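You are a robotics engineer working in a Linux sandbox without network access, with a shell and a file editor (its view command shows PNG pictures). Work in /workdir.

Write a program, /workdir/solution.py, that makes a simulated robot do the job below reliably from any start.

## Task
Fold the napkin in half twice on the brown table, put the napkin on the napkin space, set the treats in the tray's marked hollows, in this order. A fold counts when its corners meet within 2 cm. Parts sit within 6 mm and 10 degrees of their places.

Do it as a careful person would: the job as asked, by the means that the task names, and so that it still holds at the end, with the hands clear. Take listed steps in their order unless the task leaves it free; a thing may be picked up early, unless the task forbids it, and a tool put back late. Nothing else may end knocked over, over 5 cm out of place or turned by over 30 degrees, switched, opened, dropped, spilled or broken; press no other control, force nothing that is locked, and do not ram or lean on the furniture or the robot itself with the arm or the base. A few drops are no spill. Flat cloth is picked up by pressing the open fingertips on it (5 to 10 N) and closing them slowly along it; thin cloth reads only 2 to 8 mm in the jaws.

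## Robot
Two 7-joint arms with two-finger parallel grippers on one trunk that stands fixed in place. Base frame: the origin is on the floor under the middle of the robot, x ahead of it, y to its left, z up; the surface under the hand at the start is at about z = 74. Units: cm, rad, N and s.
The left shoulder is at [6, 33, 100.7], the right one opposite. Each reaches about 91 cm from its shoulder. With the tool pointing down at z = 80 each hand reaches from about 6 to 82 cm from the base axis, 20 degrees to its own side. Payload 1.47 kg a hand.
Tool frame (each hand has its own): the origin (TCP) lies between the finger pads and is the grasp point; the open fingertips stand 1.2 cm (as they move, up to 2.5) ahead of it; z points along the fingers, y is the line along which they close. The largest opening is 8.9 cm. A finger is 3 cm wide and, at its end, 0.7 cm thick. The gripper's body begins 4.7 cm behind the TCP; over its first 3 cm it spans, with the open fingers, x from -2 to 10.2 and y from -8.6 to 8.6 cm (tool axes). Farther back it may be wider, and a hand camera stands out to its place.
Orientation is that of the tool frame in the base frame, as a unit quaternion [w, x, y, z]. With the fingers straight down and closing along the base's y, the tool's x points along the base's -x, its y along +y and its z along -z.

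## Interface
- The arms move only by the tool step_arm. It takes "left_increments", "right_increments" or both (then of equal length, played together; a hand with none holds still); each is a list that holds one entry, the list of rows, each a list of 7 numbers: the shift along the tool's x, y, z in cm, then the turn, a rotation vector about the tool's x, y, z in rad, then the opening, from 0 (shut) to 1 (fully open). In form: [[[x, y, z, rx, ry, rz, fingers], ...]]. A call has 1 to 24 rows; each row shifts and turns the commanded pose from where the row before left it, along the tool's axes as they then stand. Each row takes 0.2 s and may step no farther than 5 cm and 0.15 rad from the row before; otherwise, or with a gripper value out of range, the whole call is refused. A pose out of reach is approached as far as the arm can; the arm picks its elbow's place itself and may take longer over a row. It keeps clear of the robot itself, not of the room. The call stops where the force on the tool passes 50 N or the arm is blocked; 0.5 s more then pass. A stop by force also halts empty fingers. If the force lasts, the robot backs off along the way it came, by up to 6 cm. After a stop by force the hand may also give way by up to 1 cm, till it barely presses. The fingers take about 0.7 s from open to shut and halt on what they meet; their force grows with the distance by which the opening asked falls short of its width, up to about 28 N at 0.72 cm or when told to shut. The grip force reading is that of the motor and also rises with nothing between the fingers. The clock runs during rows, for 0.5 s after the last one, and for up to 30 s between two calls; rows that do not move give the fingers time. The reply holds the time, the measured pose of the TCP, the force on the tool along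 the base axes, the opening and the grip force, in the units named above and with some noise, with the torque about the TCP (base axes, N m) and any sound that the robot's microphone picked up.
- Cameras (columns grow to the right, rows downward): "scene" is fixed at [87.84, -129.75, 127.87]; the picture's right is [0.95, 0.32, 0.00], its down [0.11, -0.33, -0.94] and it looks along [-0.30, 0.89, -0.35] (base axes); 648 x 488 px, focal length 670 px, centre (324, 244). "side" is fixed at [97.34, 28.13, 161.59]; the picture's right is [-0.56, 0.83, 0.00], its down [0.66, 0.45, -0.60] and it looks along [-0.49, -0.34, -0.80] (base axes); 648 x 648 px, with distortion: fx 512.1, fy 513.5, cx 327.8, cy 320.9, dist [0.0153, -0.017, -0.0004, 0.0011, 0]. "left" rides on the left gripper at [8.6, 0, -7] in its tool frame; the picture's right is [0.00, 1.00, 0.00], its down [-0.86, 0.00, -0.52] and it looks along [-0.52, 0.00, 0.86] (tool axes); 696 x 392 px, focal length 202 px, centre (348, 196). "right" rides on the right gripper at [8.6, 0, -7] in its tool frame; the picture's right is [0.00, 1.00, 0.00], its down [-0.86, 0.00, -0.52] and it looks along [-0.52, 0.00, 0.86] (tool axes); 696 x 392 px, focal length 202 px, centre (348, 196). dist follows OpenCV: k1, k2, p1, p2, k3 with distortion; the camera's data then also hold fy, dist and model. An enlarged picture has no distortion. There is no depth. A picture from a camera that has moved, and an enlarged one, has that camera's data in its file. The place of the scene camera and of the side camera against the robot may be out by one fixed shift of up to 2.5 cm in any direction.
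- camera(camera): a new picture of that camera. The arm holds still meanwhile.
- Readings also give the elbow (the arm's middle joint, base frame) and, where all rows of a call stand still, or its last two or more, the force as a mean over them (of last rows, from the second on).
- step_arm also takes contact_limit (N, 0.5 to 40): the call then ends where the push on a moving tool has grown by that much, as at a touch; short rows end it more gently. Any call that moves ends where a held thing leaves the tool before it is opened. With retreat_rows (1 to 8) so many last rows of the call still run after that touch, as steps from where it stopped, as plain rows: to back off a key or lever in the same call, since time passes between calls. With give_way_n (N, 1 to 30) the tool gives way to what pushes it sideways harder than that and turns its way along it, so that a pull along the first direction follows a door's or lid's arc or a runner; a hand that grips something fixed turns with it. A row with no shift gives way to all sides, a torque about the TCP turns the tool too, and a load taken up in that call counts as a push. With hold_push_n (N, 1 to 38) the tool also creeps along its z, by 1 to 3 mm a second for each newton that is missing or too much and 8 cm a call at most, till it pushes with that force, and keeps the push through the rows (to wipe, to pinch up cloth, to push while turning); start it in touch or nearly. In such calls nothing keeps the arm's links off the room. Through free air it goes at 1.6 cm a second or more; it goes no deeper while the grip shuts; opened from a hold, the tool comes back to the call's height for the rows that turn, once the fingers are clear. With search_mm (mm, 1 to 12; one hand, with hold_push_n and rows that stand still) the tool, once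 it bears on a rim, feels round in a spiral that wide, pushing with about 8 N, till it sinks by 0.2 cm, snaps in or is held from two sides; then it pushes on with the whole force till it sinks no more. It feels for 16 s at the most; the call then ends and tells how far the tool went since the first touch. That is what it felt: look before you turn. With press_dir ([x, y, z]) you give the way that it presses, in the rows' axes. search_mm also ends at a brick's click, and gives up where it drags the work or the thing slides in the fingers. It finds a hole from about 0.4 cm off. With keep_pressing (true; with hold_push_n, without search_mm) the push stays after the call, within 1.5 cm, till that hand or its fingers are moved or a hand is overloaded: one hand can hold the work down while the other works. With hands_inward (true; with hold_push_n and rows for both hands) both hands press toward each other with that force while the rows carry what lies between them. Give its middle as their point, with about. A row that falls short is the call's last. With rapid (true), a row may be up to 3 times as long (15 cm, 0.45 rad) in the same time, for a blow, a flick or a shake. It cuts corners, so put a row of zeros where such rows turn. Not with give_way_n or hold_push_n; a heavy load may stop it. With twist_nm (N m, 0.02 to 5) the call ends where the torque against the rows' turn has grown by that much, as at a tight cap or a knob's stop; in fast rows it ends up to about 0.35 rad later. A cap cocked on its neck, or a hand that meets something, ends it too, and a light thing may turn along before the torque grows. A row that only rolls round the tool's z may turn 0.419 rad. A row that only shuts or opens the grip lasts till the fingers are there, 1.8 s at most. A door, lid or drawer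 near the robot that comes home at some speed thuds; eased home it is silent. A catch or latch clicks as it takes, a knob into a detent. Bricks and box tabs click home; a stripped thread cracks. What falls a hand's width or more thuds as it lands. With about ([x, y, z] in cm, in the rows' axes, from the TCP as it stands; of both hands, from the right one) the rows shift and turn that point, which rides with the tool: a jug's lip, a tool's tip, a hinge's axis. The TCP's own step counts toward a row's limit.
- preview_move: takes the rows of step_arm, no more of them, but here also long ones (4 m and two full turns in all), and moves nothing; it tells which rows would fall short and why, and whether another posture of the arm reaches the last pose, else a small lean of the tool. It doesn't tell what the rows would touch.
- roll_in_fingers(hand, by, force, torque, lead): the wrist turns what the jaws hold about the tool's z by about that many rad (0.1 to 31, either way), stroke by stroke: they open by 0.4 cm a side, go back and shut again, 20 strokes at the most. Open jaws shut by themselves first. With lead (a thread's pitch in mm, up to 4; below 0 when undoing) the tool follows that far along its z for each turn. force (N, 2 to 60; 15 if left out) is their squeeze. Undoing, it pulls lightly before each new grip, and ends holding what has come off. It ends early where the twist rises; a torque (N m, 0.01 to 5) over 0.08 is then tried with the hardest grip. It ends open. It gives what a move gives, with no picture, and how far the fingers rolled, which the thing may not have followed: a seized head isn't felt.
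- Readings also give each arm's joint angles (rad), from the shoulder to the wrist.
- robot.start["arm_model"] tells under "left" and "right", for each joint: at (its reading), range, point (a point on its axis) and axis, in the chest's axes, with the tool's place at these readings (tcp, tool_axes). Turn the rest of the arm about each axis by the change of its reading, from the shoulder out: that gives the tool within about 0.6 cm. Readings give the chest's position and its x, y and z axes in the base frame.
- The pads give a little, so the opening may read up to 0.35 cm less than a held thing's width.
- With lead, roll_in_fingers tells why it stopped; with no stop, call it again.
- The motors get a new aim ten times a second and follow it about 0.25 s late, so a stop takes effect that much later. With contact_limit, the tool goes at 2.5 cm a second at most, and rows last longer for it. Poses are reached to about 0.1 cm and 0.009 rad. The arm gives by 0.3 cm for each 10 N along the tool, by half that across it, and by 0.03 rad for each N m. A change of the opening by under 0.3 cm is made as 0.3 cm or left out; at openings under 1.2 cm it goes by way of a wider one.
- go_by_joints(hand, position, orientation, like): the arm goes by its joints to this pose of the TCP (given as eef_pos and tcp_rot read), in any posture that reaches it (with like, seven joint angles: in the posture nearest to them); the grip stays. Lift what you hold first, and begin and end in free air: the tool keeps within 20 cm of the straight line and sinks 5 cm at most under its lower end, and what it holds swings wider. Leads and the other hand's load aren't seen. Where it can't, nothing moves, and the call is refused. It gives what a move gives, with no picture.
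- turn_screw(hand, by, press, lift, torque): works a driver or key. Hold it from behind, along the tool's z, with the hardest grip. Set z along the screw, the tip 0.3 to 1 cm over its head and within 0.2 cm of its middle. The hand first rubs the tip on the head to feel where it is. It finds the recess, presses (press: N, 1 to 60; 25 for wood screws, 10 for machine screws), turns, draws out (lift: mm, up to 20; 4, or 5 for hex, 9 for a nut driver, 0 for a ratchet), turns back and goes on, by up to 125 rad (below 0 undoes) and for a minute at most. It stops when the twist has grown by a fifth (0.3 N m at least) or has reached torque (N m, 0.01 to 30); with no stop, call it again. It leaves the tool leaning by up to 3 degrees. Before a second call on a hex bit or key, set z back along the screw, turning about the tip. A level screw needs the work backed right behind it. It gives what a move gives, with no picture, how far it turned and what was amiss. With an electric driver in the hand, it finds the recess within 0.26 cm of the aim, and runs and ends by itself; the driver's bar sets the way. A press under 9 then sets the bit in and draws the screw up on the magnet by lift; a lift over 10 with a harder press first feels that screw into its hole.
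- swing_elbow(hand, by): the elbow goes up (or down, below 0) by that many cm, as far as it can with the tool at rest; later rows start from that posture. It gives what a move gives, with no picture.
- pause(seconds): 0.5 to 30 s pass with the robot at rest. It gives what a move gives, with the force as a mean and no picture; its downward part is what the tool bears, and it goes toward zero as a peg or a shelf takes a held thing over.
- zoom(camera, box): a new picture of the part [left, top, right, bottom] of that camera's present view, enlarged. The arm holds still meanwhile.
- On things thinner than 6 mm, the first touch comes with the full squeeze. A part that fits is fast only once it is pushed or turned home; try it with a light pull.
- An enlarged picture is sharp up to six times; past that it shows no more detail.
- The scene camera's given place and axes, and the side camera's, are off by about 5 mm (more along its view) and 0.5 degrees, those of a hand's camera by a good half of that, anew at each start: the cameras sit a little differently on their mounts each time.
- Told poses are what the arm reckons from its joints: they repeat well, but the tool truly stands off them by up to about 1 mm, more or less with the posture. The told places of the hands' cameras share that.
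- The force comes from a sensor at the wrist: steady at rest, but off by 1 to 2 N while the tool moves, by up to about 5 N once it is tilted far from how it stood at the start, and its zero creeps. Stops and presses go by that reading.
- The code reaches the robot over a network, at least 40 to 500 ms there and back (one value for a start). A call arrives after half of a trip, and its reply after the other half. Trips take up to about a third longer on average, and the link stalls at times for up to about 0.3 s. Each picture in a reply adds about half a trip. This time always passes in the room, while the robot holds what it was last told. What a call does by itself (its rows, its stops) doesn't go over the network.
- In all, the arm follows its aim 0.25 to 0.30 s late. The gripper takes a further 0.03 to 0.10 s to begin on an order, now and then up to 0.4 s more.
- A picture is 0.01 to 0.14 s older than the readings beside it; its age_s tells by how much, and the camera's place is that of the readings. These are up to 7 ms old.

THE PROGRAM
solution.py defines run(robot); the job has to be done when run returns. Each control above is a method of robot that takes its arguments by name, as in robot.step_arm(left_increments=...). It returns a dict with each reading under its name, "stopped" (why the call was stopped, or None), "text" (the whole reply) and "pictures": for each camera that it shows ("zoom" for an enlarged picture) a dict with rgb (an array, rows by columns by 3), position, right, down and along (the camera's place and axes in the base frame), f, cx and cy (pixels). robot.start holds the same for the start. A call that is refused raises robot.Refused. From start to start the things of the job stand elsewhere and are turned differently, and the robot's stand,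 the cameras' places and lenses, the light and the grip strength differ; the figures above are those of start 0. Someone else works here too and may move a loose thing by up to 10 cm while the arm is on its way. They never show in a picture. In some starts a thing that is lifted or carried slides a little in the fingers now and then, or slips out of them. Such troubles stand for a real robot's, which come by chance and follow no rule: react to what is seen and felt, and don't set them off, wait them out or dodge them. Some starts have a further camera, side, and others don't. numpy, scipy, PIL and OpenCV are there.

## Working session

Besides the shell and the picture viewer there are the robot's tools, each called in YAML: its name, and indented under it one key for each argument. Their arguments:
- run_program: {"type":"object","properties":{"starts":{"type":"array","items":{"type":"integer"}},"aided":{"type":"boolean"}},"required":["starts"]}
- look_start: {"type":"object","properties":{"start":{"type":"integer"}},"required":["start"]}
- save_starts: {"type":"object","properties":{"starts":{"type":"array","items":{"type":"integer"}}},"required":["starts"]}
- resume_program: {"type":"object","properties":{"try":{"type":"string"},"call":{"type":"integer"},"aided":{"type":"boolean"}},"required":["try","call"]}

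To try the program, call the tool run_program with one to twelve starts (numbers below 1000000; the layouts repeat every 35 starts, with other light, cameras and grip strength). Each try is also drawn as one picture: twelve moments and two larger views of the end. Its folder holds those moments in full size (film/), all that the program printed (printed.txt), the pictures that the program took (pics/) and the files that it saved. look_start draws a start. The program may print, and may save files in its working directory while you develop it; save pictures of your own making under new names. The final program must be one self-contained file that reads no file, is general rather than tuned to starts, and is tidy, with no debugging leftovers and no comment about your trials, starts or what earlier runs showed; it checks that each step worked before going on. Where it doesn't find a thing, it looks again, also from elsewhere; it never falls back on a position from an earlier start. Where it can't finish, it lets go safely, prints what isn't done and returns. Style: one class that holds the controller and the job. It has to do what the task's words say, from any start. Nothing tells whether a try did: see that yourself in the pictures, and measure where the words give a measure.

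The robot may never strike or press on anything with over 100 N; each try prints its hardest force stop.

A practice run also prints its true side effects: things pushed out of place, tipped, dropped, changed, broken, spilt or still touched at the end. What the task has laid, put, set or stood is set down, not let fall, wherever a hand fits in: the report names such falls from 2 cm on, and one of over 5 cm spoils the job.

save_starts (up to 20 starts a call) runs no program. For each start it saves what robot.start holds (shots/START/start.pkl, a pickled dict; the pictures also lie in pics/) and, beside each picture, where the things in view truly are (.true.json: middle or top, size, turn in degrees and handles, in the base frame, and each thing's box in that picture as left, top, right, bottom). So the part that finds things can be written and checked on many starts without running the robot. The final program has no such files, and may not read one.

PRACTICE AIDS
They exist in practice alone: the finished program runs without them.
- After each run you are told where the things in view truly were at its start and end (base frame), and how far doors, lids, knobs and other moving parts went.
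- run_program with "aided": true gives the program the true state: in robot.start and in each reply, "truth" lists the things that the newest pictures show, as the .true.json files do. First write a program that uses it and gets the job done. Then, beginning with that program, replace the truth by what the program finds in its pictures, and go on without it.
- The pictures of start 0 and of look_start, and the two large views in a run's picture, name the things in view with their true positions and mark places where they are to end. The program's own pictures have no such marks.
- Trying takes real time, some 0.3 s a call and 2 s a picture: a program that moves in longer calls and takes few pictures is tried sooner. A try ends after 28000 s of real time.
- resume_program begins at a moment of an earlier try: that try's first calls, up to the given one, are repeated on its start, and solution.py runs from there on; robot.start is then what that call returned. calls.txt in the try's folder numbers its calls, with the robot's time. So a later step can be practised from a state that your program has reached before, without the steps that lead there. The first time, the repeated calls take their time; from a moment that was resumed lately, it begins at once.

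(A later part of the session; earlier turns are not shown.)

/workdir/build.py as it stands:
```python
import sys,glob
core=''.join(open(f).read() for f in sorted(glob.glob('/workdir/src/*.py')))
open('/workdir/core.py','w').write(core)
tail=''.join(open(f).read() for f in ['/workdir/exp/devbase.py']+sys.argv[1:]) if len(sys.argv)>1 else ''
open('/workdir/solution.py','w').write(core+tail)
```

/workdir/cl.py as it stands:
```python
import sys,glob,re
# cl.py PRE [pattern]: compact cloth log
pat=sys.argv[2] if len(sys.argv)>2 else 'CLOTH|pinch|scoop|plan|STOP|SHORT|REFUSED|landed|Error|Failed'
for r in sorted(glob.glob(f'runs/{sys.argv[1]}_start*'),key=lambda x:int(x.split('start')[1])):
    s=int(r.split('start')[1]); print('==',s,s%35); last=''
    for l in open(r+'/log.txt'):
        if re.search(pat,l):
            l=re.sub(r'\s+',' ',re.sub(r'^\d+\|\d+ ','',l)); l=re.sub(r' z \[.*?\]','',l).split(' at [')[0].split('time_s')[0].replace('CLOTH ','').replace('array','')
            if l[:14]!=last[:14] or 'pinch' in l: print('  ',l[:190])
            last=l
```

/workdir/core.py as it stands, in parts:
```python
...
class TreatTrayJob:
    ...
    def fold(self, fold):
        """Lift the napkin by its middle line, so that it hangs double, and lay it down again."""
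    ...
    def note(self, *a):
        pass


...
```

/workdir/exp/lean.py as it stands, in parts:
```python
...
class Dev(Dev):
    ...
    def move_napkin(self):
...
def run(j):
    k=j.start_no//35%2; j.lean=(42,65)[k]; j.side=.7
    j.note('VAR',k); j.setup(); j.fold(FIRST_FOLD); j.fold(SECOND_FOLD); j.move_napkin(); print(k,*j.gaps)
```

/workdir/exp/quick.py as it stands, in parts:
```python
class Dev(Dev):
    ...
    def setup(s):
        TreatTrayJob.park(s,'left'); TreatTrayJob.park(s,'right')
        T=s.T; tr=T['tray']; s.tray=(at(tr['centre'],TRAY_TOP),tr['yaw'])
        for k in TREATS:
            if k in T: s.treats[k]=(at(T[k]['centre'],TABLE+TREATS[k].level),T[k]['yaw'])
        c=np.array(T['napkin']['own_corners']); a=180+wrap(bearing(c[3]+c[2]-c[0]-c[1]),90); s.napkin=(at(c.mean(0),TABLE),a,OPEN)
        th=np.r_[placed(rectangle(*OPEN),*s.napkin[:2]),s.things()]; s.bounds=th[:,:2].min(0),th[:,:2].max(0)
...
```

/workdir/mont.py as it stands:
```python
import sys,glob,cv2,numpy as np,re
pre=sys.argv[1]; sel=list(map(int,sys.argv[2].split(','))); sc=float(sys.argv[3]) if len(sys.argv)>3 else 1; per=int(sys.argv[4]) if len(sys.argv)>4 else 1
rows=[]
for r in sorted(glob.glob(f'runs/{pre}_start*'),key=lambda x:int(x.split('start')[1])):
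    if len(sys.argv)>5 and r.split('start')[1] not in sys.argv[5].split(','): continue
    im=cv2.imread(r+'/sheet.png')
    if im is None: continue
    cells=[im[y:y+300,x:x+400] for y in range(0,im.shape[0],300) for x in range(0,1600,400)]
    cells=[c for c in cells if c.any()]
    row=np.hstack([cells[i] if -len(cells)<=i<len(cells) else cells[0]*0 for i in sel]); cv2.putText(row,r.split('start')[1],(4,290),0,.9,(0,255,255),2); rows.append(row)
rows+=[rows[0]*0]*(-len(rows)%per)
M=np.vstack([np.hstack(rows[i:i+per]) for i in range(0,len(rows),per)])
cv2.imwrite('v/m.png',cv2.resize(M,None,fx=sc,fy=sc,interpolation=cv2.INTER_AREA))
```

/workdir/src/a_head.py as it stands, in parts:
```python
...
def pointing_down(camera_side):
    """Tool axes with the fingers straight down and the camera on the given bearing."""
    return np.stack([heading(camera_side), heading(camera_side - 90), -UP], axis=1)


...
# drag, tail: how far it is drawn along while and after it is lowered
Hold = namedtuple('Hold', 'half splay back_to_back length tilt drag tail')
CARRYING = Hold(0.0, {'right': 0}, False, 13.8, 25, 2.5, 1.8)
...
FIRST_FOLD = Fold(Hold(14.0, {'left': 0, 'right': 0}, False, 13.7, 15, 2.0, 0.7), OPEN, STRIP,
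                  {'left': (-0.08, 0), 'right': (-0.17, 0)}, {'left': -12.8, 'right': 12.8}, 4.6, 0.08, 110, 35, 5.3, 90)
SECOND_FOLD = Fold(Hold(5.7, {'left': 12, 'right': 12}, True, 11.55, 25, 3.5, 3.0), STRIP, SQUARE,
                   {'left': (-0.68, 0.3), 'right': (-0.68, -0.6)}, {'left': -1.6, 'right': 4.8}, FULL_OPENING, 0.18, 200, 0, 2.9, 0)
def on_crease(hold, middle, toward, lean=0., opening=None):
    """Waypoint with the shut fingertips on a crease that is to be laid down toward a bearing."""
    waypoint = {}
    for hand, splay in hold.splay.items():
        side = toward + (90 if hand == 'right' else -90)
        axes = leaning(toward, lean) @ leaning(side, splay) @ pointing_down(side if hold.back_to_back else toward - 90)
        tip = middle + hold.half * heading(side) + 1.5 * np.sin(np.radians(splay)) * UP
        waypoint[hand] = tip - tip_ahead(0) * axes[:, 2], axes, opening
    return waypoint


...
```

```bash
cd /workdir && sed -i 's/j.lean=(42,65)/j.lean=(42,58)/' exp/lean.py && python build.py exp/quick.py exp/lean.py && cat > stage.py <<'E'
"""change of corner modes from stage to stage: python stage.py PRE"""
import sys,glob,re,numpy as np
np.set_printoptions(precision=2,suppress=True,linewidth=200,sign=' ',floatmode='fixed')
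M=np.array([[.5,-.5,-.5,.5],[1,0,0,-1],[0,1,-1,0]]).T
def modes(al,ac):
    al,ac=al-al.mean(),ac-ac.mean(); return np.r_[(al+ac)/2**.5@M,(ac-al)/2**.5@M]
def read(run):
    out={}; var=''
    for l in open(run+'/log.txt'):
        if ' VAR ' in l: var=l.split(' VAR ')[1].strip()
        m=re.search(r'(?:CLOTH|OFF) (\w+) gap ([\d.]+) along \[(.*?)\] across \[(.*?)\]',l)
        if m and m[1] not in('open','strip'):
            t=re.search(r'top ([\d.]+)',l)
            out[m[1]]=(float(m[2]),modes(np.array(m[3].split(),float),np.array(m[4].split(),float)),t and float(t[1]))
    return var,out
if __name__=='__main__':
    R=[(r,*read(r)) for p in sys.argv[1:] for r in sorted(glob.glob(f'runs/{p}_*'))]
    for v in sorted({x[1] for x in R}):
        D=[o for _,var,o in R if var==v and 'square' in o]; print('VAR',v)
        for k in [k for k in D[0] if sum(k in o for o in D)>len(D)/2]:
            E=[o for o in D if k in o]; X=np.array([o[k][1]-(o['square'][1] if k!='square' else 0) for o in E])
            print(' %-7s'%k,'mean',X.mean(0),'sd',X.std(0),'gaps',*['%.1f'%o[k][0] for o in E],*(['top']+['%.1f'%o[k][2] for o in E] if k.startswith(('tray','pat')) and E[0][k][2] else []))
E
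python stage.py 039 041
```

```text
VAR 0
 square  mean [-0.19 -0.20 -0.13  0.03  0.61 -0.12] sd [ 0.42  0.29  0.58  0.40  0.22  0.18] gaps 0.6 0.9 1.5 1.4 1.3 1.1 0.8 0.8 0.8 0.5 2.0 0.8
 tray    mean [ 0.06  0.01  0.10  0.09  0.16  0.43] sd [ 0.47  0.50  0.60  0.41  0.20  0.67] gaps 0.9 1.3 1.1 2.5 3.6 1.2 1.7 0.7 0.8 0.8 2.1 1.3 top 77.5 76.7 77.7 77.8 77.0 78.3 76.8 78.6 77.1 76.7 76.1 78.1
VAR 1
 square  mean [-0.09 -0.42 -0.15 -0.06  0.61 -0.20] sd [ 0.44  0.48  0.49  0.31  0.27  0.24] gaps 1.2 1.0 1.1 1.2 1.0 1.3 1.7 1.2 1.1 0.7 0.5 1.7
 tray    mean [ 0.15  0.05  0.38 -0.04  0.15 -0.01] sd [ 0.64  0.51  0.55  0.21  0.23  0.24] gaps 1.3 1.3 1.5 1.8 1.4 1.5 1.2 1.7 2.3 0.8 1.1 1.2 top 78.4 79.2 78.7 78.6 76.8 77.9 76.4 77.6 78.1 76.3 76.8 77.1
```

run_program:
  starts: [560,564,567,569,577,579,595,599,602,604,612,614]
  aided: true

```text
start 560: the program ran to its end; ended at 112 s after 47 calls; force stops 0; side effects: none; picture: runs/042_start560/film.png
truly, at the start (base frame, cm): napkin middle [50.6, 17.4, 74.2], its own corners [[34.8, 33.2, 74.0], [34.2, 2.1, 74.0], [66.2, 1.1, 74.1], [66.8, 33.1, 74.0]], 100% lying open; brown table top [66.0, -5.0, 74.0], turned -90.0 degrees; napkin space top [47.1, -22.0, 74.8], turned -94.0 degrees; wooden treat tray middle [46.5, -31.1, 74.9], turned -94.0 degrees; small milk bottle middle [65.7, -58.3, 79.2], turned 145.0 degrees; mince pie middle [78.3, -30.0, 75.4], turned -69.0 degrees; small orange middle [68.8, -30.3, 76.2], turned 134.0 degrees; small apple middle [78.0, -13.7, 76.4], turned -91.0 degrees; carrot middle [64.8, -11.9, 75.1], turned 25.0 degrees
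truly, at the end (base frame, cm): napkin middle [47.4, -21.8, 75.3], its own corners [[54.8, -14.4, 74.8], [55.4, -16.1, 75.2], [55.2, -15.9, 74.8], [54.9, -15.6, 75.3]], 22% lying open; brown table top [66.0, -5.0, 74.0], turned -90.0 degrees; napkin space top [47.1, -22.0, 74.8], turned -94.0 degrees; wooden treat tray middle [46.5, -31.1, 74.9], turned -94.0 degrees; small milk bottle middle [65.7, -58.3, 79.2], turned 145.0 degrees; mince pie middle [78.3, -30.0, 75.4], turned -69.0 degrees; small orange middle [68.8, -30.3, 76.2], turned 134.0 degrees; small apple middle [78.0, -13.7, 76.4], turned -91.0 degrees; carrot middle [64.8, -11.9, 75.1], turned 25.0 degrees
0 strip 0.6 square 1.0 tray 1.8

start 564: the program ran to its end; ended at 141 s after 48 calls; force stops 0; side effects: none; picture: runs/042_start564/film.png
truly, at the start (base frame, cm): napkin middle [47.6, 19.6, 74.2], its own corners [[37.4, 39.5, 74.0], [27.4, 10.0, 74.0], [57.5, -0.6, 74.1], [67.8, 29.7, 74.0]], 100% lying open; brown table top [61.0, -5.0, 74.0], turned -90.0 degrees; napkin space top [41.6, -18.1, 74.8], turned -90.0 degrees; wooden treat tray middle [41.6, -27.2, 74.9], turned -90.0 degrees; small milk bottle middle [67.2, -25.6, 79.2], turned 177.0 degrees; mince pie middle [73.5, -44.6, 75.4], turned 123.0 degrees; small orange middle [60.3, -48.5, 76.2], turned 57.0 degrees; small apple middle [58.7, -37.7, 76.4], turned -168.0 degrees; carrot middle [69.2, -11.1, 75.1], turned 17.0 degrees
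truly, at the end (base frame, cm): napkin middle [41.9, -18.5, 75.3], its own corners [[48.9, -10.6, 74.8], [49.5, -11.7, 75.0], [49.0, -11.2, 74.8], [49.1, -11.9, 75.3]], 22% lying open; brown table top [61.0, -5.0, 74.0], turned -90.0 degrees; napkin space top [41.6, -18.1, 74.8], turned -90.0 degrees; wooden treat tray middle [41.6, -27.2, 74.9], turned -90.0 degrees; small milk bottle middle [67.2, -25.6, 79.2], turned 177.0 degrees; mince pie middle [73.5, -44.6, 75.4], turned 123.0 degrees; small orange middle [60.3, -48.5, 76.2], turned 57.0 degrees; small apple middle [58.7, -37.7, 76.4], turned -168.0 degrees; carrot middle [69.2, -11.1, 75.1], turned 17.0 degrees
0 strip 0.4 square 0.6 tray 1.4

start 567: the program ran to its end; ended at 108 s after 48 calls; force stops 0; side effects: none; picture: runs/042_start567/film.png
truly, at the start (base frame, cm): napkin middle [56.4, 20.9, 74.2], its own corners [[35.8, 29.6, 74.0], [47.0, 0.6, 74.0], [77.0, 11.8, 74.1], [65.4, 41.6, 74.0]], 100% lying open; brown table top [66.0, -5.0, 74.0], turned -90.0 degrees; napkin space top [44.4, -21.4, 74.8], turned -87.0 degrees; wooden treat tray middle [44.8, -30.5, 74.9], turned -87.0 degrees; small milk bottle middle [65.6, -55.0, 79.2], turned 137.0 degrees; mince pie middle [64.4, -28.0, 75.4], turned -146.0 degrees; small orange middle [66.1, -45.3, 76.2], turned 88.0 degrees; small apple middle [81.1, -13.1, 76.4], turned 45.0 degrees; carrot middle [69.7, -16.3, 75.1], turned -17.0 degrees
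truly, at the end (base frame, cm): napkin middle [44.4, -22.0, 75.3], its own corners [[51.8, -14.8, 74.9], [51.0, -14.9, 74.9], [51.0, -14.3, 74.8], [51.3, -15.6, 75.0]], 22% lying open; brown table top [66.0, -5.0, 74.0], turned -90.0 degrees; napkin space top [44.4, -21.4, 74.8], turned -87.0 degrees; wooden treat tray middle [44.8, -30.5, 74.9], turned -87.0 degrees; small milk bottle middle [65.6, -55.0, 79.2], turned 137.0 degrees; mince pie middle [64.4, -28.0, 75.4], turned -146.0 degrees; small orange middle [66.1, -45.3, 76.2], turned 88.0 degrees; small apple middle [81.1, -13.1, 76.4], turned 45.0 degrees; carrot middle [69.7, -16.3, 75.1], turned -17.0 degrees
0 strip 0.6 square 1.5 tray 1.3

start 569: the program ran to its end; ended at 123 s after 47 calls; force stops 0; side effects: none; picture: runs/042_start569/film.png
truly, at the start (base frame, cm): napkin middle [44.9, 19.4, 74.2], its own corners [[28.7, 34.8, 74.0], [29.0, 3.7, 74.0], [60.9, 3.6, 74.1], [60.6, 35.5, 74.0]], 100% lying open; brown table top [61.0, -5.0, 74.0], turned -90.0 degrees; napkin space top [40.6, -24.9, 74.8], turned -90.0 degrees; wooden treat tray middle [40.6, -34.0, 74.9], turned -90.0 degrees; small milk bottle middle [58.3, -16.3, 79.2], turned -78.0 degrees; mince pie middle [67.8, -21.0, 75.4], turned -178.0 degrees; small orange middle [61.1, -39.9, 76.2], turned 114.0 degrees; small apple middle [58.9, -31.1, 76.4], turned -89.0 degrees; carrot middle [68.6, -6.7, 75.1], turned 22.0 degrees
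truly, at the end (base frame, cm): napkin middle [40.9, -25.3, 75.5], its own corners [[47.5, -17.9, 75.0], [47.1, -18.0, 74.9], [48.1, -18.1, 74.8], [47.3, -18.5, 75.1]], 20% lying open; brown table top [61.0, -5.0, 74.0], turned -90.0 degrees; napkin space top [40.6, -24.9, 74.8], turned -90.0 degrees; wooden treat tray middle [40.6, -34.0, 74.9], turned -90.0 degrees; small milk bottle middle [58.3, -16.3, 79.2], turned -78.0 degrees; mince pie middle [67.8, -21.0, 75.4], turned -178.0 degrees; small orange middle [61.1, -39.9, 76.2], turned 114.0 degrees; small apple middle [58.9, -31.1, 76.4], turned -89.0 degrees; carrot middle [68.6, -6.7, 75.1], turned 22.0 degrees
0 strip 0.4 square 1.0 tray 1.0

start 577: the program ran to its end; ended at 119 s after 49 calls; force stops 0; side effects: none; picture: runs/042_start577/film.png
truly, at the start (base frame, cm): napkin middle [51.4, 19.6, 74.2], its own corners [[35.4, 35.3, 74.0], [35.2, 4.2, 74.0], [67.2, 3.5, 74.1], [67.4, 35.5, 74.0]], 100% lying open; brown table top [61.0, -5.0, 74.0], turned -90.0 degrees; napkin space top [44.2, -21.9, 74.8], turned -89.0 degrees; wooden treat tray middle [44.4, -31.1, 74.9], turned -89.0 degrees; small milk bottle middle [69.4, -26.7, 79.2], turned -13.0 degrees; mince pie middle [74.9, -14.7, 75.4], turned 24.0 degrees; small orange middle [72.7, -51.7, 76.2], turned -154.0 degrees; small apple middle [76.5, -5.8, 76.4], turned 55.0 degrees; carrot middle [62.2, -12.5, 75.1], turned 17.0 degrees
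truly, at the end (base frame, cm): napkin middle [44.4, -22.1, 75.2], its own corners [[51.6, -14.2, 74.8], [51.7, -15.4, 74.9], [51.6, -15.0, 74.8], [51.2, -14.8, 74.9]], 23% lying open; brown table top [61.0, -5.0, 74.0], turned -90.0 degrees; napkin space top [44.2, -21.9, 74.8], turned -89.0 degrees; wooden treat tray middle [44.4, -31.1, 74.9], turned -89.0 degrees; small milk bottle middle [69.4, -26.7, 79.2], turned -13.0 degrees; mince pie middle [74.9, -14.7, 75.4], turned 24.0 degrees; small orange middle [72.7, -51.7, 76.2], turned -154.0 degrees; small apple middle [76.5, -5.8, 76.4], turned 55.0 degrees; carrot middle [62.2, -12.5, 75.1], turned 17.0 degrees
0 strip 0.5 square 0.9 tray 1.2

start 579: the program ran to its end; ended at 111 s after 48 calls; force stops 0; side effects: none; picture: runs/042_start579/film.png
truly, at the start (base frame, cm): napkin middle [50.7, 19.2, 74.2], its own corners [[36.7, 36.6, 74.0], [32.8, 5.7, 74.0], [64.5, 1.4, 74.1], [68.5, 33.1, 74.0]], 100% lying open; brown table top [66.0, -5.0, 74.0], turned -90.0 degrees; napkin space top [44.4, -23.8, 74.8], turned -89.0 degrees; wooden treat tray middle [44.5, -33.0, 74.9], turned -89.0 degrees; small milk bottle middle [76.9, -34.1, 79.2], turned 73.0 degrees; mince pie middle [61.7, -24.0, 75.4], turned 23.0 degrees; small orange middle [65.6, -55.6, 76.2], turned -86.0 degrees; small apple middle [75.4, -19.9, 76.4], turned 20.0 degrees; carrot middle [68.3, -8.2, 75.1], turned 3.0 degrees
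truly, at the end (base frame, cm): napkin middle [44.4, -23.9, 75.2], its own corners [[51.6, -16.1, 74.9], [51.3, -17.1, 75.0], [51.5, -16.6, 75.0], [51.8, -17.7, 75.4]], 21% lying open; brown table top [66.0, -5.0, 74.0], turned -90.0 degrees; napkin space top [44.4, -23.8, 74.8], turned -89.0 degrees; wooden treat tray middle [44.5, -33.0, 74.9], turned -89.0 degrees; small milk bottle middle [76.9, -34.1, 79.2], turned 73.0 degrees; mince pie middle [61.7, -24.0, 75.4], turned 23.0 degrees; small orange middle [65.6, -55.6, 76.2], turned -86.0 degrees; small apple middle [75.4, -19.9, 76.4], turned 20.0 degrees; carrot middle [68.3, -8.2, 75.1], turned 3.0 degrees
0 strip 0.4 square 1.4 tray 1.7

start 595: the program ran to its end; ended at 114 s after 48 calls; force stops 0; side effects: none; picture: runs/042_start595/film.png
truly, at the start (base frame, cm): napkin middle [50.6, 17.4, 74.2], its own corners [[34.8, 33.2, 74.0], [34.2, 2.1, 74.0], [66.2, 1.1, 74.1], [66.8, 33.1, 74.0]], 100% lying open; brown table top [66.0, -5.0, 74.0], turned -90.0 degrees; napkin space top [47.1, -22.0, 74.8], turned -94.0 degrees; wooden treat tray middle [46.5, -31.1, 74.9], turned -94.0 degrees; small milk bottle middle [65.7, -58.3, 79.2], turned 145.0 degrees; mince pie middle [78.3, -30.0, 75.4], turned -69.0 degrees; small orange middle [68.8, -30.3, 76.2], turned 134.0 degrees; small apple middle [78.0, -13.7, 76.4], turned -91.0 degrees; carrot middle [64.8, -11.9, 75.1], turned 25.0 degrees
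truly, at the end (base frame, cm): napkin middle [46.9, -22.4, 75.2], its own corners [[54.6, -15.1, 74.8], [54.8, -16.2, 74.9], [54.6, -15.3, 74.8], [54.3, -16.1, 75.0]], 22% lying open; brown table top [66.0, -5.0, 74.0], turned -90.0 degrees; napkin space top [47.1, -22.0, 74.8], turned -94.0 degrees; wooden treat tray middle [46.5, -31.1, 74.9], turned -94.0 degrees; small milk bottle middle [65.7, -58.3, 79.2], turned 145.0 degrees; mince pie middle [78.3, -30.0, 75.4], turned -69.0 degrees; small orange middle [68.8, -30.3, 76.2], turned 134.0 degrees; small apple middle [78.0, -13.7, 76.4], turned -91.0 degrees; carrot middle [64.8, -11.9, 75.1], turned 25.0 degrees
1 strip 0.5 square 0.8 tray 1.1

start 599: the program ran to its end; ended at 103 s after 49 calls; force stops 0; side effects: none; picture: runs/042_start599/film.png
truly, at the start (base frame, cm): napkin middle [47.6, 19.6, 74.2], its own corners [[37.4, 39.5, 74.0], [27.4, 10.0, 74.0], [57.5, -0.6, 74.1], [67.8, 29.7, 74.0]], 100% lying open; brown table top [61.0, -5.0, 74.0], turned -90.0 degrees; napkin space top [41.6, -18.1, 74.8], turned -90.0 degrees; wooden treat tray middle [41.6, -27.2, 74.9], turned -90.0 degrees; small milk bottle middle [67.2, -25.6, 79.2], turned 177.0 degrees; mince pie middle [73.5, -44.6, 75.4], turned 123.0 degrees; small orange middle [60.3, -48.5, 76.2], turned 57.0 degrees; small apple middle [58.7, -37.7, 76.4], turned -168.0 degrees; carrot middle [69.2, -11.1, 75.1], turned 17.0 degrees
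truly, at the end (base frame, cm): napkin middle [41.8, -18.1, 75.5], its own corners [[48.1, -9.7, 74.9], [49.4, -11.3, 74.9], [49.4, -11.3, 74.8], [48.1, -10.7, 75.7]], 21% lying open; brown table top [61.0, -5.0, 74.0], turned -90.0 degrees; napkin space top [41.4, -18.5, 74.8], turned -89.0 degrees; wooden treat tray middle [41.5, -27.6, 74.9], turned -89.0 degrees; small milk bottle middle [67.2, -25.6, 79.2], turned 177.0 degrees; mince pie middle [73.5, -44.6, 75.4], turned 123.0 degrees; small orange middle [60.3, -48.5, 76.2], turned 57.0 degrees; small apple middle [58.7, -37.7, 76.4], turned -168.0 degrees; carrot middle [69.2, -11.1, 75.1], turned 17.0 degrees
1 strip 0.6 square 0.9 tray 2.1

start 602: the program ran to its end; ended at 99 s after 47 calls; force stops 0; side effects: none; picture: runs/042_start602/film.png
truly, at the start (base frame, cm): napkin middle [56.4, 20.9, 74.2], its own corners [[35.8, 29.6, 74.0], [47.0, 0.6, 74.0], [77.0, 11.8, 74.1], [65.4, 41.6, 74.0]], 100% lying open; brown table top [66.0, -5.0, 74.0], turned -90.0 degrees; napkin space top [44.4, -21.4, 74.8], turned -87.0 degrees; wooden treat tray middle [44.8, -30.5, 74.9], turned -87.0 degrees; small milk bottle middle [65.6, -55.0, 79.2], turned 137.0 degrees; mince pie middle [64.4, -28.0, 75.4], turned -146.0 degrees; small orange middle [66.2, -45.2, 76.2], turned 88.0 degrees; small apple middle [81.1, -13.1, 76.4], turned 45.0 degrees; carrot middle [69.7, -16.3, 75.1], turned -17.0 degrees
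truly, at the end (base frame, cm): napkin middle [44.8, -21.9, 75.4], its own corners [[51.6, -14.1, 74.9], [51.7, -15.4, 74.9], [51.4, -14.4, 74.8], [51.6, -14.8, 75.0]], 21% lying open; brown table top [66.0, -5.0, 74.0], turned -90.0 degrees; napkin space top [44.4, -21.4, 74.8], turned -87.0 degrees; wooden treat tray middle [44.8, -30.5, 74.9], turned -87.0 degrees; small milk bottle middle [65.6, -55.0, 79.2], turned 137.0 degrees; mince pie middle [64.4, -28.0, 75.4], turned -146.0 degrees; small orange middle [66.2, -45.2, 76.2], turned 88.0 degrees; small apple middle [81.1, -13.1, 76.4], turned 45.0 degrees; carrot middle [69.7, -16.3, 75.1], turned -17.0 degrees
1 strip 0.5 square 0.9 tray 1.3

start 604: the program ran to its end; ended at 108 s after 48 calls; force stops 0; side effects: none; picture: runs/042_start604/film.png
truly, at the start (base frame, cm): napkin middle [44.9, 19.4, 74.2], its own corners [[28.7, 34.8, 74.0], [29.0, 3.7, 74.0], [60.9, 3.6, 74.1], [60.6, 35.5, 74.0]], 100% lying open; brown table top [61.0, -5.0, 74.0], turned -90.0 degrees; napkin space top [40.6, -24.9, 74.8], turned -90.0 degrees; wooden treat tray middle [40.6, -34.0, 74.9], turned -90.0 degrees; small milk bottle middle [58.3, -16.3, 79.2], turned -78.0 degrees; mince pie middle [67.8, -21.0, 75.4], turned -178.0 degrees; small orange middle [61.1, -39.9, 76.2], turned 114.0 degrees; small apple middle [58.9, -31.1, 76.4], turned -89.0 degrees; carrot middle [68.6, -6.7, 75.1], turned 22.0 degrees
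truly, at the end (base frame, cm): napkin middle [41.0, -25.0, 75.4], its own corners [[48.1, -17.3, 75.5], [48.0, -19.7, 75.9], [48.4, -18.4, 75.3], [48.0, -18.3, 75.9]], 21% lying open; brown table top [61.0, -5.0, 74.0], turned -90.0 degrees; napkin space top [40.6, -24.9, 74.8], turned -90.0 degrees; wooden treat tray middle [40.6, -34.0, 74.9], turned -90.0 degrees; small milk bottle middle [58.3, -16.3, 79.2], turned -78.0 degrees; mince pie middle [67.8, -21.0, 75.4], turned -178.0 degrees; small orange middle [61.1, -39.9, 76.2], turned 114.0 degrees; small apple middle [58.9, -31.1, 76.4], turned -89.0 degrees; carrot middle [68.6, -6.7, 75.1], turned 22.0 degrees
1 strip 0.7 square 0.9 tray 2.4

start 612: the program ran to its end; ended at 98 s after 48 calls; force stops 0; side effects: none; picture: runs/042_start612/film.png
truly, at the start (base frame, cm): napkin middle [51.4, 19.6, 74.2], its own corners [[35.4, 35.3, 74.0], [35.2, 4.2, 74.0], [67.2, 3.5, 74.1], [67.4, 35.5, 74.0]], 100% lying open; brown table top [61.0, -5.0, 74.0], turned -90.0 degrees; napkin space top [44.2, -21.9, 74.8], turned -89.0 degrees; wooden treat tray middle [44.4, -31.1, 74.9], turned -89.0 degrees; small milk bottle middle [69.4, -26.7, 79.2], turned -13.0 degrees; mince pie middle [74.9, -14.7, 75.4], turned 24.0 degrees; small orange middle [72.7, -51.7, 76.2], turned -154.0 degrees; small apple middle [76.5, -5.8, 76.4], turned 55.0 degrees; carrot middle [62.2, -12.5, 75.1], turned 17.0 degrees
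truly, at the end (base frame, cm): napkin middle [44.0, -21.9, 75.2], its own corners [[50.5, -13.5, 74.8], [49.9, -14.2, 74.8], [50.8, -14.6, 74.8], [50.1, -14.0, 75.0]], 22% lying open; brown table top [61.0, -5.0, 74.0], turned -90.0 degrees; napkin space top [44.2, -21.9, 74.8], turned -89.0 degrees; wooden treat tray middle [44.4, -31.1, 74.9], turned -89.0 degrees; small milk bottle middle [69.4, -26.7, 79.2], turned -13.0 degrees; mince pie middle [74.9, -14.7, 75.4], turned 24.0 degrees; small orange middle [72.7, -51.7, 76.2], turned -154.0 degrees; small apple middle [76.5, -5.8, 76.4], turned 55.0 degrees; carrot middle [62.2, -12.5, 75.1], turned 17.0 degrees
1 strip 0.4 square 0.7 tray 1.1

start 614: the program ran to its end; ended at 108 s after 48 calls; force stops 0; side effects: none; picture: runs/042_start614/film.png
truly, at the start (base frame, cm): napkin middle [50.7, 19.2, 74.2], its own corners [[36.7, 36.6, 74.0], [32.8, 5.7, 74.0], [64.5, 1.4, 74.1], [68.4, 33.1, 74.0]], 100% lying open; brown table top [66.0, -5.0, 74.0], turned -90.0 degrees; napkin space top [44.4, -23.8, 74.8], turned -89.0 degrees; wooden treat tray middle [44.5, -32.9, 74.9], turned -89.0 degrees; small milk bottle middle [76.9, -34.1, 79.2], turned 73.0 degrees; mince pie middle [61.7, -23.9, 75.4], turned 23.0 degrees; small orange middle [65.7, -55.6, 76.2], turned -86.0 degrees; small apple middle [75.5, -19.9, 76.4], turned 20.0 degrees; carrot middle [68.3, -8.1, 75.1], turned 3.0 degrees
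truly, at the end (base frame, cm): napkin middle [44.5, -24.1, 75.3], its own corners [[51.5, -15.9, 74.8], [51.7, -17.3, 75.0], [51.3, -16.8, 74.8], [51.5, -16.7, 75.2]], 22% lying open; brown table top [66.0, -5.0, 74.0], turned -90.0 degrees; napkin space top [44.4, -23.8, 74.8], turned -89.0 degrees; wooden treat tray middle [44.5, -32.9, 74.9], turned -89.0 degrees; small milk bottle middle [76.9, -34.1, 79.2], turned 73.0 degrees; mince pie middle [61.7, -23.9, 75.4], turned 23.0 degrees; small orange middle [65.7, -55.6, 76.2], turned -86.0 degrees; small apple middle [75.5, -19.9, 76.4], turned 20.0 degrees; carrot middle [68.3, -8.1, 75.1], turned 3.0 degrees
1 strip 0.7 square 0.8 tray 1.4
```

```bash
cd /workdir; python stage.py 042; python cl.py 042 'landed|STOP|EXC|Error' | grep -v == | tr '\n' ' '; python mont.py 042 -5,-4,-3,-1 0.5 2
```

```text
VAR 0
 square  mean [ 0.10 -0.40 -0.04 -0.03  0.75 -0.27] sd [ 0.57  0.32  0.42  0.14  0.19  0.20] gaps 1.0 0.6 1.5 1.0 0.9 1.4
 scoop   mean [ 0.12 -0.15  0.09 -0.09  0.04 -0.05] sd [ 0.14  0.19  0.11  0.14  0.13  0.11] gaps 0.9 1.1 1.7 1.1 1.1 1.5
 p0      mean [-1.73  1.15 -1.60  1.43 -1.04  2.10] sd [ 0.49  0.78  1.12  0.68  0.19  1.11] gaps 4.5 4.4 2.7 2.9 6.8 3.8
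 p1      mean [-2.00  1.24 -1.71  1.53 -1.07  2.02] sd [ 0.67  0.84  1.14  0.57  0.12  0.96] gaps 5.4 4.4 2.8 4.7 7.0 3.3
 p2      mean [-1.85 -0.09 -1.41  1.37 -0.14  1.25] sd [ 0.99  0.65  1.60  0.63  0.51  0.99] gaps 5.4 4.0 1.4 4.5 4.3 1.7
 p3      mean [-0.36 -0.20  0.21  0.08  0.01 -0.07] sd [ 0.27  0.52  0.32  0.25  0.18  0.34] gaps 1.8 1.5 1.0 1.1 1.2 1.6
 tray    mean [-0.28 -0.24  0.24  0.12  0.02 -0.02] sd [ 0.20  0.42  0.32  0.24  0.17  0.33] gaps 1.8 1.4 1.4 1.0 1.2 1.7 top 76.7 77.0 77.3 78.6 76.6 76.9
VAR 1
 square  mean [-0.28 -0.40 -0.26 -0.01  0.66 -0.21] sd [ 0.15  0.11  0.38  0.15  0.10  0.14] gaps 0.8 0.9 0.9 0.8 0.7 0.8
 scoop   mean [ 0.08 -0.12  0.18 -0.17  0.09 -0.11] sd [ 0.11  0.13  0.11  0.22  0.09  0.05] gaps 1.2 1.1 1.0 1.0 0.6 0.9
 p0      mean [-1.14  0.99 -1.13  1.46 -1.13  1.53] sd [ 0.31  0.39  0.58  1.01  0.51  0.98] gaps 4.9 2.1 3.3 4.1 5.8 3.4
 p1      mean [-1.19  1.01 -1.32  1.66 -1.08  1.53] sd [ 0.33  0.43  0.72  1.04  0.46  1.24] gaps 5.2 2.5 3.0 4.3 6.3 3.8
 p2      mean [-1.51  0.27 -0.98  1.59 -0.08  1.28] sd [ 0.45  0.64  1.17  0.71  0.19  1.32] gaps 3.4 2.7 3.3 3.9 5.2 3.3
 p3      mean [-0.39 -0.05  0.57  0.40 -0.05 -0.26] sd [ 0.54  0.24  0.53  0.40  0.14  0.35] gaps 1.0 2.2 1.2 2.4 1.1 1.4
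 tray    mean [-0.41 -0.09  0.62  0.34  0.02 -0.22] sd [ 0.42  0.17  0.51  0.35  0.09  0.33] gaps 1.1 2.1 1.3 2.4 1.1 1.4 top 76.7 78.7 77.3 77.0 76.6 76.6
   landed [-0.19 0.25]     landed [0.45 0.3 ]     landed [0.64 0.05]     landed [0.45 0.3 ]     landed [0.15 0.16]     landed [0.05 0.06]     landed [ 0.44 -0.21]     landed [0.05 0.2 ]     landed [0.56 0.45]     landed [0.15 0.4 ]     landed [-0.06 -0.24]     landed [0.35 0.15]  
```

View /workdir/v/m.png

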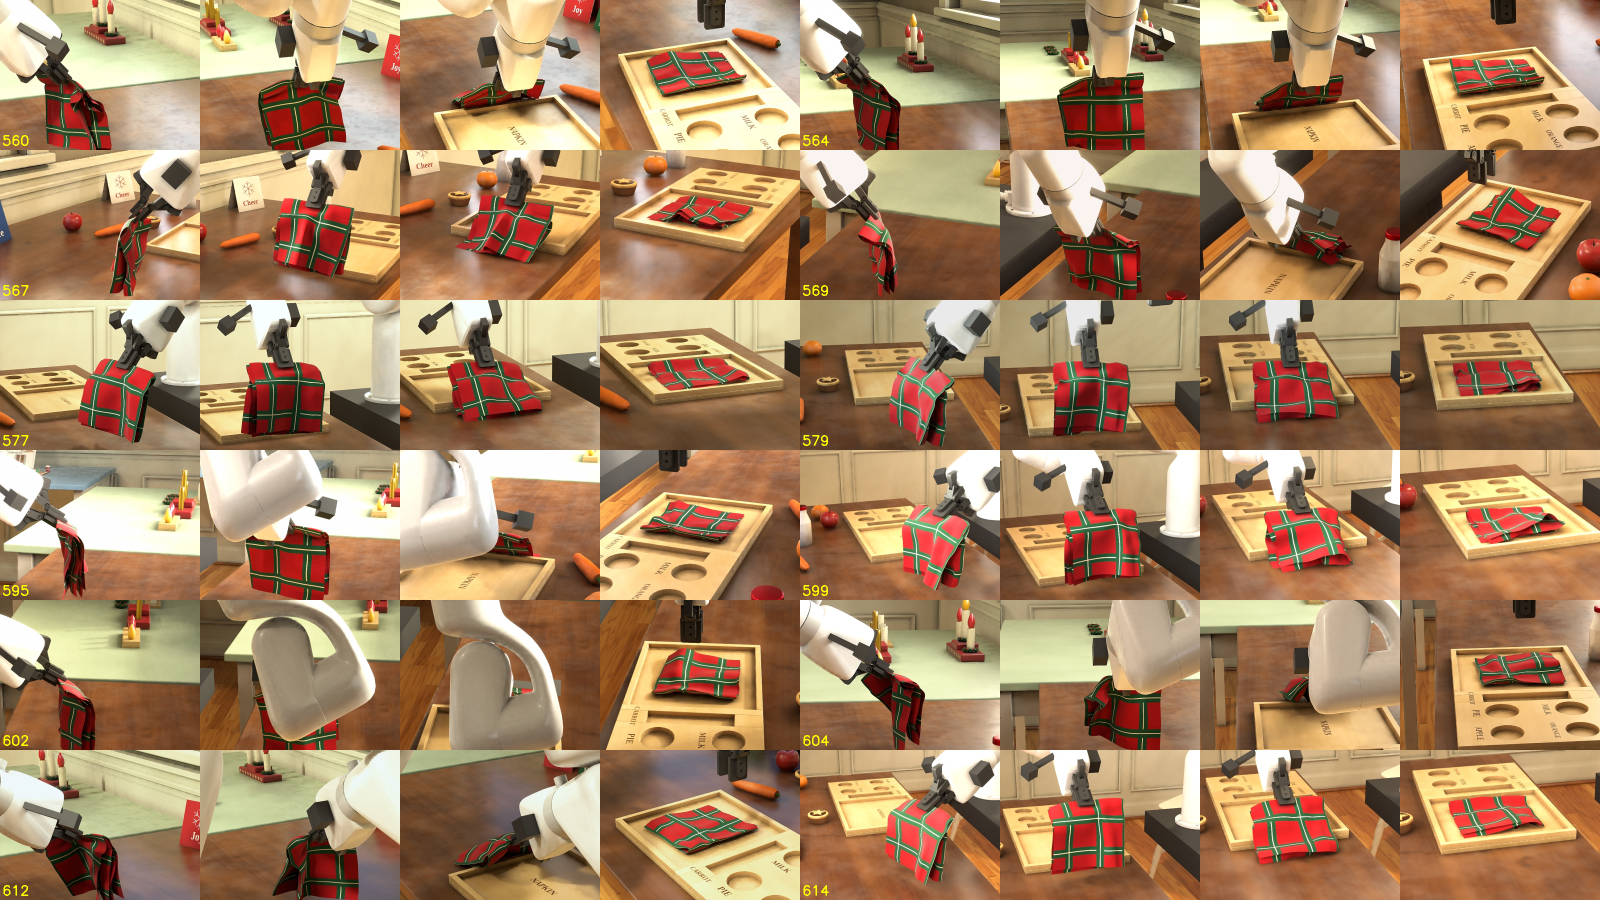

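```bash
cd /workdir
cat > corr.py <<'E'
import sys,glob,re,numpy as np
from stage import read
np.set_printoptions(precision=2,suppress=True,linewidth=200,sign=' ',floatmode='fixed')
def strip(run):
    for l in open(run+'/log.txt'):
        m=re.search(r'CLOTH strip gap ([\d.]+) along \[(.*?)\] across \[(.*?)\]',l)
        if m:
            al,ac=np.array(m[2].split(),float),np.array(m[3].split(),float)
            # as they will lie in the square: free ends toward -along
            a=-np.abs(al); d=lambda x:np.array([x[0]-x[3],x[1]-x[2]])
            return np.r_[(d(a)+d(ac))/2**.5,(d(ac)-d(a))/2**.5],al,ac
if __name__=='__main__':
  S=[];Q=[];G=[]
  for p in sys.argv[1:]:
    for r in sorted(glob.glob(f'runs/{p}_*')):
        v,o=read(r); s=strip(r)
        if p=='038' and v!='0': continue
        if s and 'square' in o: S.append(s[0]); Q.append(o['square'][1]); G.append((o['square'][0],r[5:])); last=s
  S,Q=np.array(S),np.array(Q); print(len(S),last[1:]); print('strip t03 t12 r03 r12',S.mean(0),S.std(0)); print('square',Q.mean(0),Q.std(0))
  print(np.corrcoef(np.c_[S,Q].T)[:4,4:]); print(np.corrcoef(Q.T))
  A=np.c_[S-S.mean(0),np.ones(len(S))]; print('slopes',np.linalg.lstsq(A,Q,rcond=None)[0][:4])
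  for i in np.argsort([-g[0] for g in G])[:12]: print(G[i],S[i],Q[i])
E
python corr.py 035 037 038 039 041 042
```

```text
64 (array([-16.60,  15.40,  15.70, -15.90]), array([ 7.80,  8.10,  7.80,  7.90]))
strip t03 t12 r03 r12 [-0.26  0.39  0.29 -0.19] [ 0.19  0.18  0.14  0.13]
square [-0.12 -0.34 -0.07 -0.03  0.66 -0.16] [ 0.47  0.48  0.49  0.30  0.23  0.25]
[[ 0.37  0.22 -0.06  0.13 -0.01 -0.07]
 [-0.24  0.02  0.14  0.03 -0.09  0.17]
 [ 0.20 -0.14 -0.06  0.27  0.30  0.17]
 [ 0.15 -0.04  0.32 -0.06  0.18  0.33]]
[[ 1.00 -0.16 -0.09  0.25  0.47  0.33]
 [-0.16  1.00 -0.06 -0.03 -0.17  0.11]
 [-0.09 -0.06  1.00  0.36 -0.20  0.22]
 [ 0.25 -0.03  0.36  1.00 -0.11  0.29]
 [ 0.47 -0.17 -0.20 -0.11  1.00  0.29]
 [ 0.33  0.11  0.22  0.29  0.29  1.00]]
slopes [[ 0.90  0.73  0.06  0.35 -0.04  0.08]
 [-0.28  0.46  0.19  0.29 -0.19  0.18]
 [ 0.64 -0.38 -0.48  0.66  0.43  0.19]
 [ 0.71  0.02  1.26 -0.30  0.25  0.54]]
(2.3, '035_start286') [-0.35  0.35  0.35 -0.07] [-0.11 -1.98  0.49 -0.32  1.13 -0.21]
(2.06, '037_start315') [-0.49  0.57  0.49 -0.28] [ 0.78 -1.06 -0.07  0.57  1.20  0.64]
(1.97, '041_start507') [ 0.00  0.42  0.28 -0.00] [ 0.81 -0.42  0.92  1.24  0.57  0.21]
(1.85, '037_start323') [-0.78  0.49  0.35 -0.21] [-1.17 -0.57  0.21 -0.11  0.71 -0.35]
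(1.77, '037_start291') [-0.35  0.21  0.21 -0.21] [ 0.18 -1.27 -0.07 -0.32  0.99 -0.21]
(1.72, '041_start544') [-0.21  0.42  0.64 -0.14] [ 0.57 -1.13 -0.42 -0.07  1.13 -0.00]
(1.71, '041_start525') [-0.42  0.57  0.42 -0.28] [ 0.53 -1.13 -1.20 -0.11  0.85 -0.21]
(1.61, '037_start287') [-0.00  0.57  0.42 -0.14] [ 0.92 -0.42  0.57  0.78  0.71  0.28]
(1.58, '035_start292') [-0.35  0.35  0.21  0.35] [ 0.21 -1.20  0.07 -0.42  1.06 -0.07]
(1.48, '042_start567') [ 0.07 -0.42  0.21 -0.42] [ 0.99 -0.57 -0.42  0.21  0.99 -0.42]
(1.48, '039_start285') [-0.42  0.28  0.14 -0.28] [-0.95 -0.78 -0.28  0.04  0.35 -0.28]
(1.42, '035_start285') [-0.49  0.49  0.35 -0.21] [-1.17 -0.35  0.14  0.18  0.21  0.00]
```

```bash
cd /workdir && for r in runs/031_* runs/030_*; do grep -m1 HANG $r/log.txt | cut -d' ' -f3- | tr -d '[]' ; grep -m1 'CLOTH strip' $r/log.txt | cut -d' ' -f4-16; done 2>/dev/null | head -32; for r in runs/042_*; do grep -m1 'CLOTH strip' $r/log.txt | sed 's/.*gap/gap/; s/ z .*at/ at/'; done
```

```text
((-0.30 0.90 0.50 -0.70) (-15.50 16.00 16.30 -15.20) (-14.10 -13.80 -13.60 -13.90))
gap 0.67 along [-15.9  15.5  16.  -15.6] across [7.7 7.3
((0.30 0.30 -0.20 -0.50) (-15.90 15.50 16.10 -15.70) (-13.70 -14.20 -13.70 -13.80))
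gap 0.81 along [-16.2  15.5  16.  -15.8] across [7.2 8.
((0.50 0.40 -0.10 -1.70) (-15.80 15.70 15.90 -15.90) (-13.50 -13.00 -13.60 -13.20))
gap 0.91 along [-16.2  15.7  15.9 -16. ] across [7.4 7.3
((1.40 0.10 -0.70 -0.90) (-16.00 15.70 16.00 -15.70) (-14.10 -14.10 -14.00 -13.90))
gap 0.42 along [-16.3  15.5  15.8 -16.1] across [7.8 7.8 8.1
((-1.00 -0.60 -2.40 -1.50) (-16.00 15.70 15.70 -15.70) (-14.10 -14.10 -13.70 -13.70))
gap 0.22 along [-16.2  15.6  15.4 -16. ] across [7.8 7.8
((0.70 -0.00 -0.50 0.10) (-16.00 15.40 15.90 -15.80) (-13.90 -14.20 -13.80 -13.50))
gap 0.95 along [-16.   15.   16.  -15.9] across
((-0.60 -0.40 -0.70 -1.20) (-15.40 15.50 16.30 -15.40) (-14.30 -13.20 -13.80 -13.70))
gap 1.53 along [-15.9  15.6  15.8 -15.9] across [8.1 6.5 8.
((0.70 -0.30 -0.60 -0.10) (-15.90 15.50 15.90 -15.10) (-14.20 -14.30 -13.80 -13.90))
gap 0.73 along [-16.1  15.7  16.  -15.4] across [8. 
((-0.50 -0.50 -1.30 -0.90) (-15.90 15.80 16.00 -15.70) (-14.30 -13.90 -14.00 -13.90))
gap 0.55 along [-16.2  15.7  15.7 -16.1] across [7.7 7.4 8.
((-0.10 -0.30 -0.80 -0.30) (-15.70 15.50 16.00 -15.60) (-14.10 -14.00 -13.80 -13.70))
gap 0.41 along [-16.2  15.5  15.8 -16. ] across [8. 
((-1.20 -1.00 -1.50 -1.50) (-15.90 15.30 16.00 -15.70) (-14.00 -14.10 -13.80 -13.60))
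gap 0.55 along [-16.3  15.3  15.8 -16. ] across [8. 
((0.60 0.30 -0.20 -0.10) (-15.90 15.70 16.00 -15.50) (-14.10 -14.10 -13.80 -13.60))
gap 0.42 along [-16.3  15.6  15.8 -15.9] across [7.7 7.7 7.8
((-0.70 -0.40 -0.80 -1.30) (-15.90 15.50 15.70 -15.80) (-14.00 -14.00 -14.40 -13.50))
gap 0.92 along [-15.8  15.4  15.9 -16.1] across [8.2 6.8 7.6
((-0.90 0.20 -0.30 -1.20) (-15.90 15.50 16.20 -15.60) (-13.80 -14.20 -13.80 -13.80))
gap 0.65 along [-16.4  15.5  16.1 -15.8] across [7.5 8. 
((-0.80 -0.30 -0.90 -1.20) (-15.90 15.50 16.00 -15.40) (-14.00 -14.00 -13.60 -13.70))
gap 0.77 along [-16.3  15.5  15.9 -15.5] across [7.6 7.9 7.8
((-0.50 -0.10 -0.50 -0.90) (-15.90 15.30 15.90 -15.90) (-14.00 -14.20 -14.00 -13.80))
gap 0.37 along [-16.2  15.5  15.8 -16. ] across [7.8 7.8
gap 0.62 along [-16.5  15.3  15.7 -15.9] across [8.  8.1 7.9 7.8] at [52.03 11.21 74.  ] 200.73
gap 0.37 along [-16.3  15.7  15.9 -16.1] across [8.1 8.  7.9 7.8] at [48.14 13.47 74.  ] 197.13
gap 0.64 along [-16.1  15.8  15.8 -16. ] across [8.  7.2 7.8 7.8] at [51.38 11.81 74.  ] 203.51
gap 0.41 along [-16.4  15.5  15.9 -16.1] across [7.9 7.9 7.8 7.8] at [47.08  6.   74.  ] 199.91
gap 0.52 along [-16.5  15.4  15.8 -16. ] across [7.9 8.1 7.9 7.8] at [50.77 10.27 74.  ] 200.43
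gap 0.42 along [-16.3  15.4  15.8 -16. ] across [8.1 7.9 7.8 7.9] at [51.04  7.69 74.  ] 201.00
gap 0.51 along [-16.4  15.4  15.9 -16.1] across [7.9 8.  7.9 7.8] at [52.05 11.59 74.  ] 199.00
gap 0.65 along [-16.6  15.3  15.8 -16. ] across [7.6 8.  7.9 7.8] at [49.01 13.73 74.  ] 199.29
gap 0.52 along [-16.5  15.4  15.8 -16. ] across [8.  8.  7.9 7.8] at [51.18 12.25 74.  ] 202.70
gap 0.73 along [-16.6  15.2  15.7 -15.9] across [7.7 8.  7.9 7.8] at [46.94  6.04 74.  ] 199.07
gap 0.37 along [-16.2  15.6  15.9 -16.1] across [8.  7.6 7.9 7.8] at [50.88 10.22 74.  ] 201.50
gap 0.68 along [-16.6  15.4  15.7 -15.9] across [7.8 8.1 7.8 7.9] at [50.97  7.74 74.  ] 199.98
```

```bash
cd /workdir && python - <<'E'
p='src/a_head.py'; s=open(p).read()
s=s.replace("Hold = namedtuple('Hold', 'half splay back_to_back length tilt drag tail')","Hold = namedtuple('Hold', 'half splay back_to_back length tilt drag tail skew', defaults=[0])")
s=s.replace("pointing_down(side if hold.back_to_back else toward - 90)","pointing_down(hold.skew + (side if hold.back_to_back else toward - 90))")
open(p,'w').write(s)
E
cat > exp/varE.py <<'E'
@guarded
def run(j):
    k=(-12,-6,6,12)[j.start_no//35%4]; j.lean=42; j.side=.7
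    j.note('VAR',k); j.setup(); j.fold(FIRST_FOLD._replace(hold=FIRST_FOLD.hold._replace(skew=k))); j.fold(SECOND_FOLD); j.move_napkin(); print(k,*j.gaps)
E
python build.py exp/quick.py exp/lean.py exp/varE.py && python -c "import solution"; python -c "print([35*k+l for k in (20,21,22,23) for l in (0,7,17)])"
```

```text
[700, 707, 717, 735, 742, 752, 770, 777, 787, 805, 812, 822]
```

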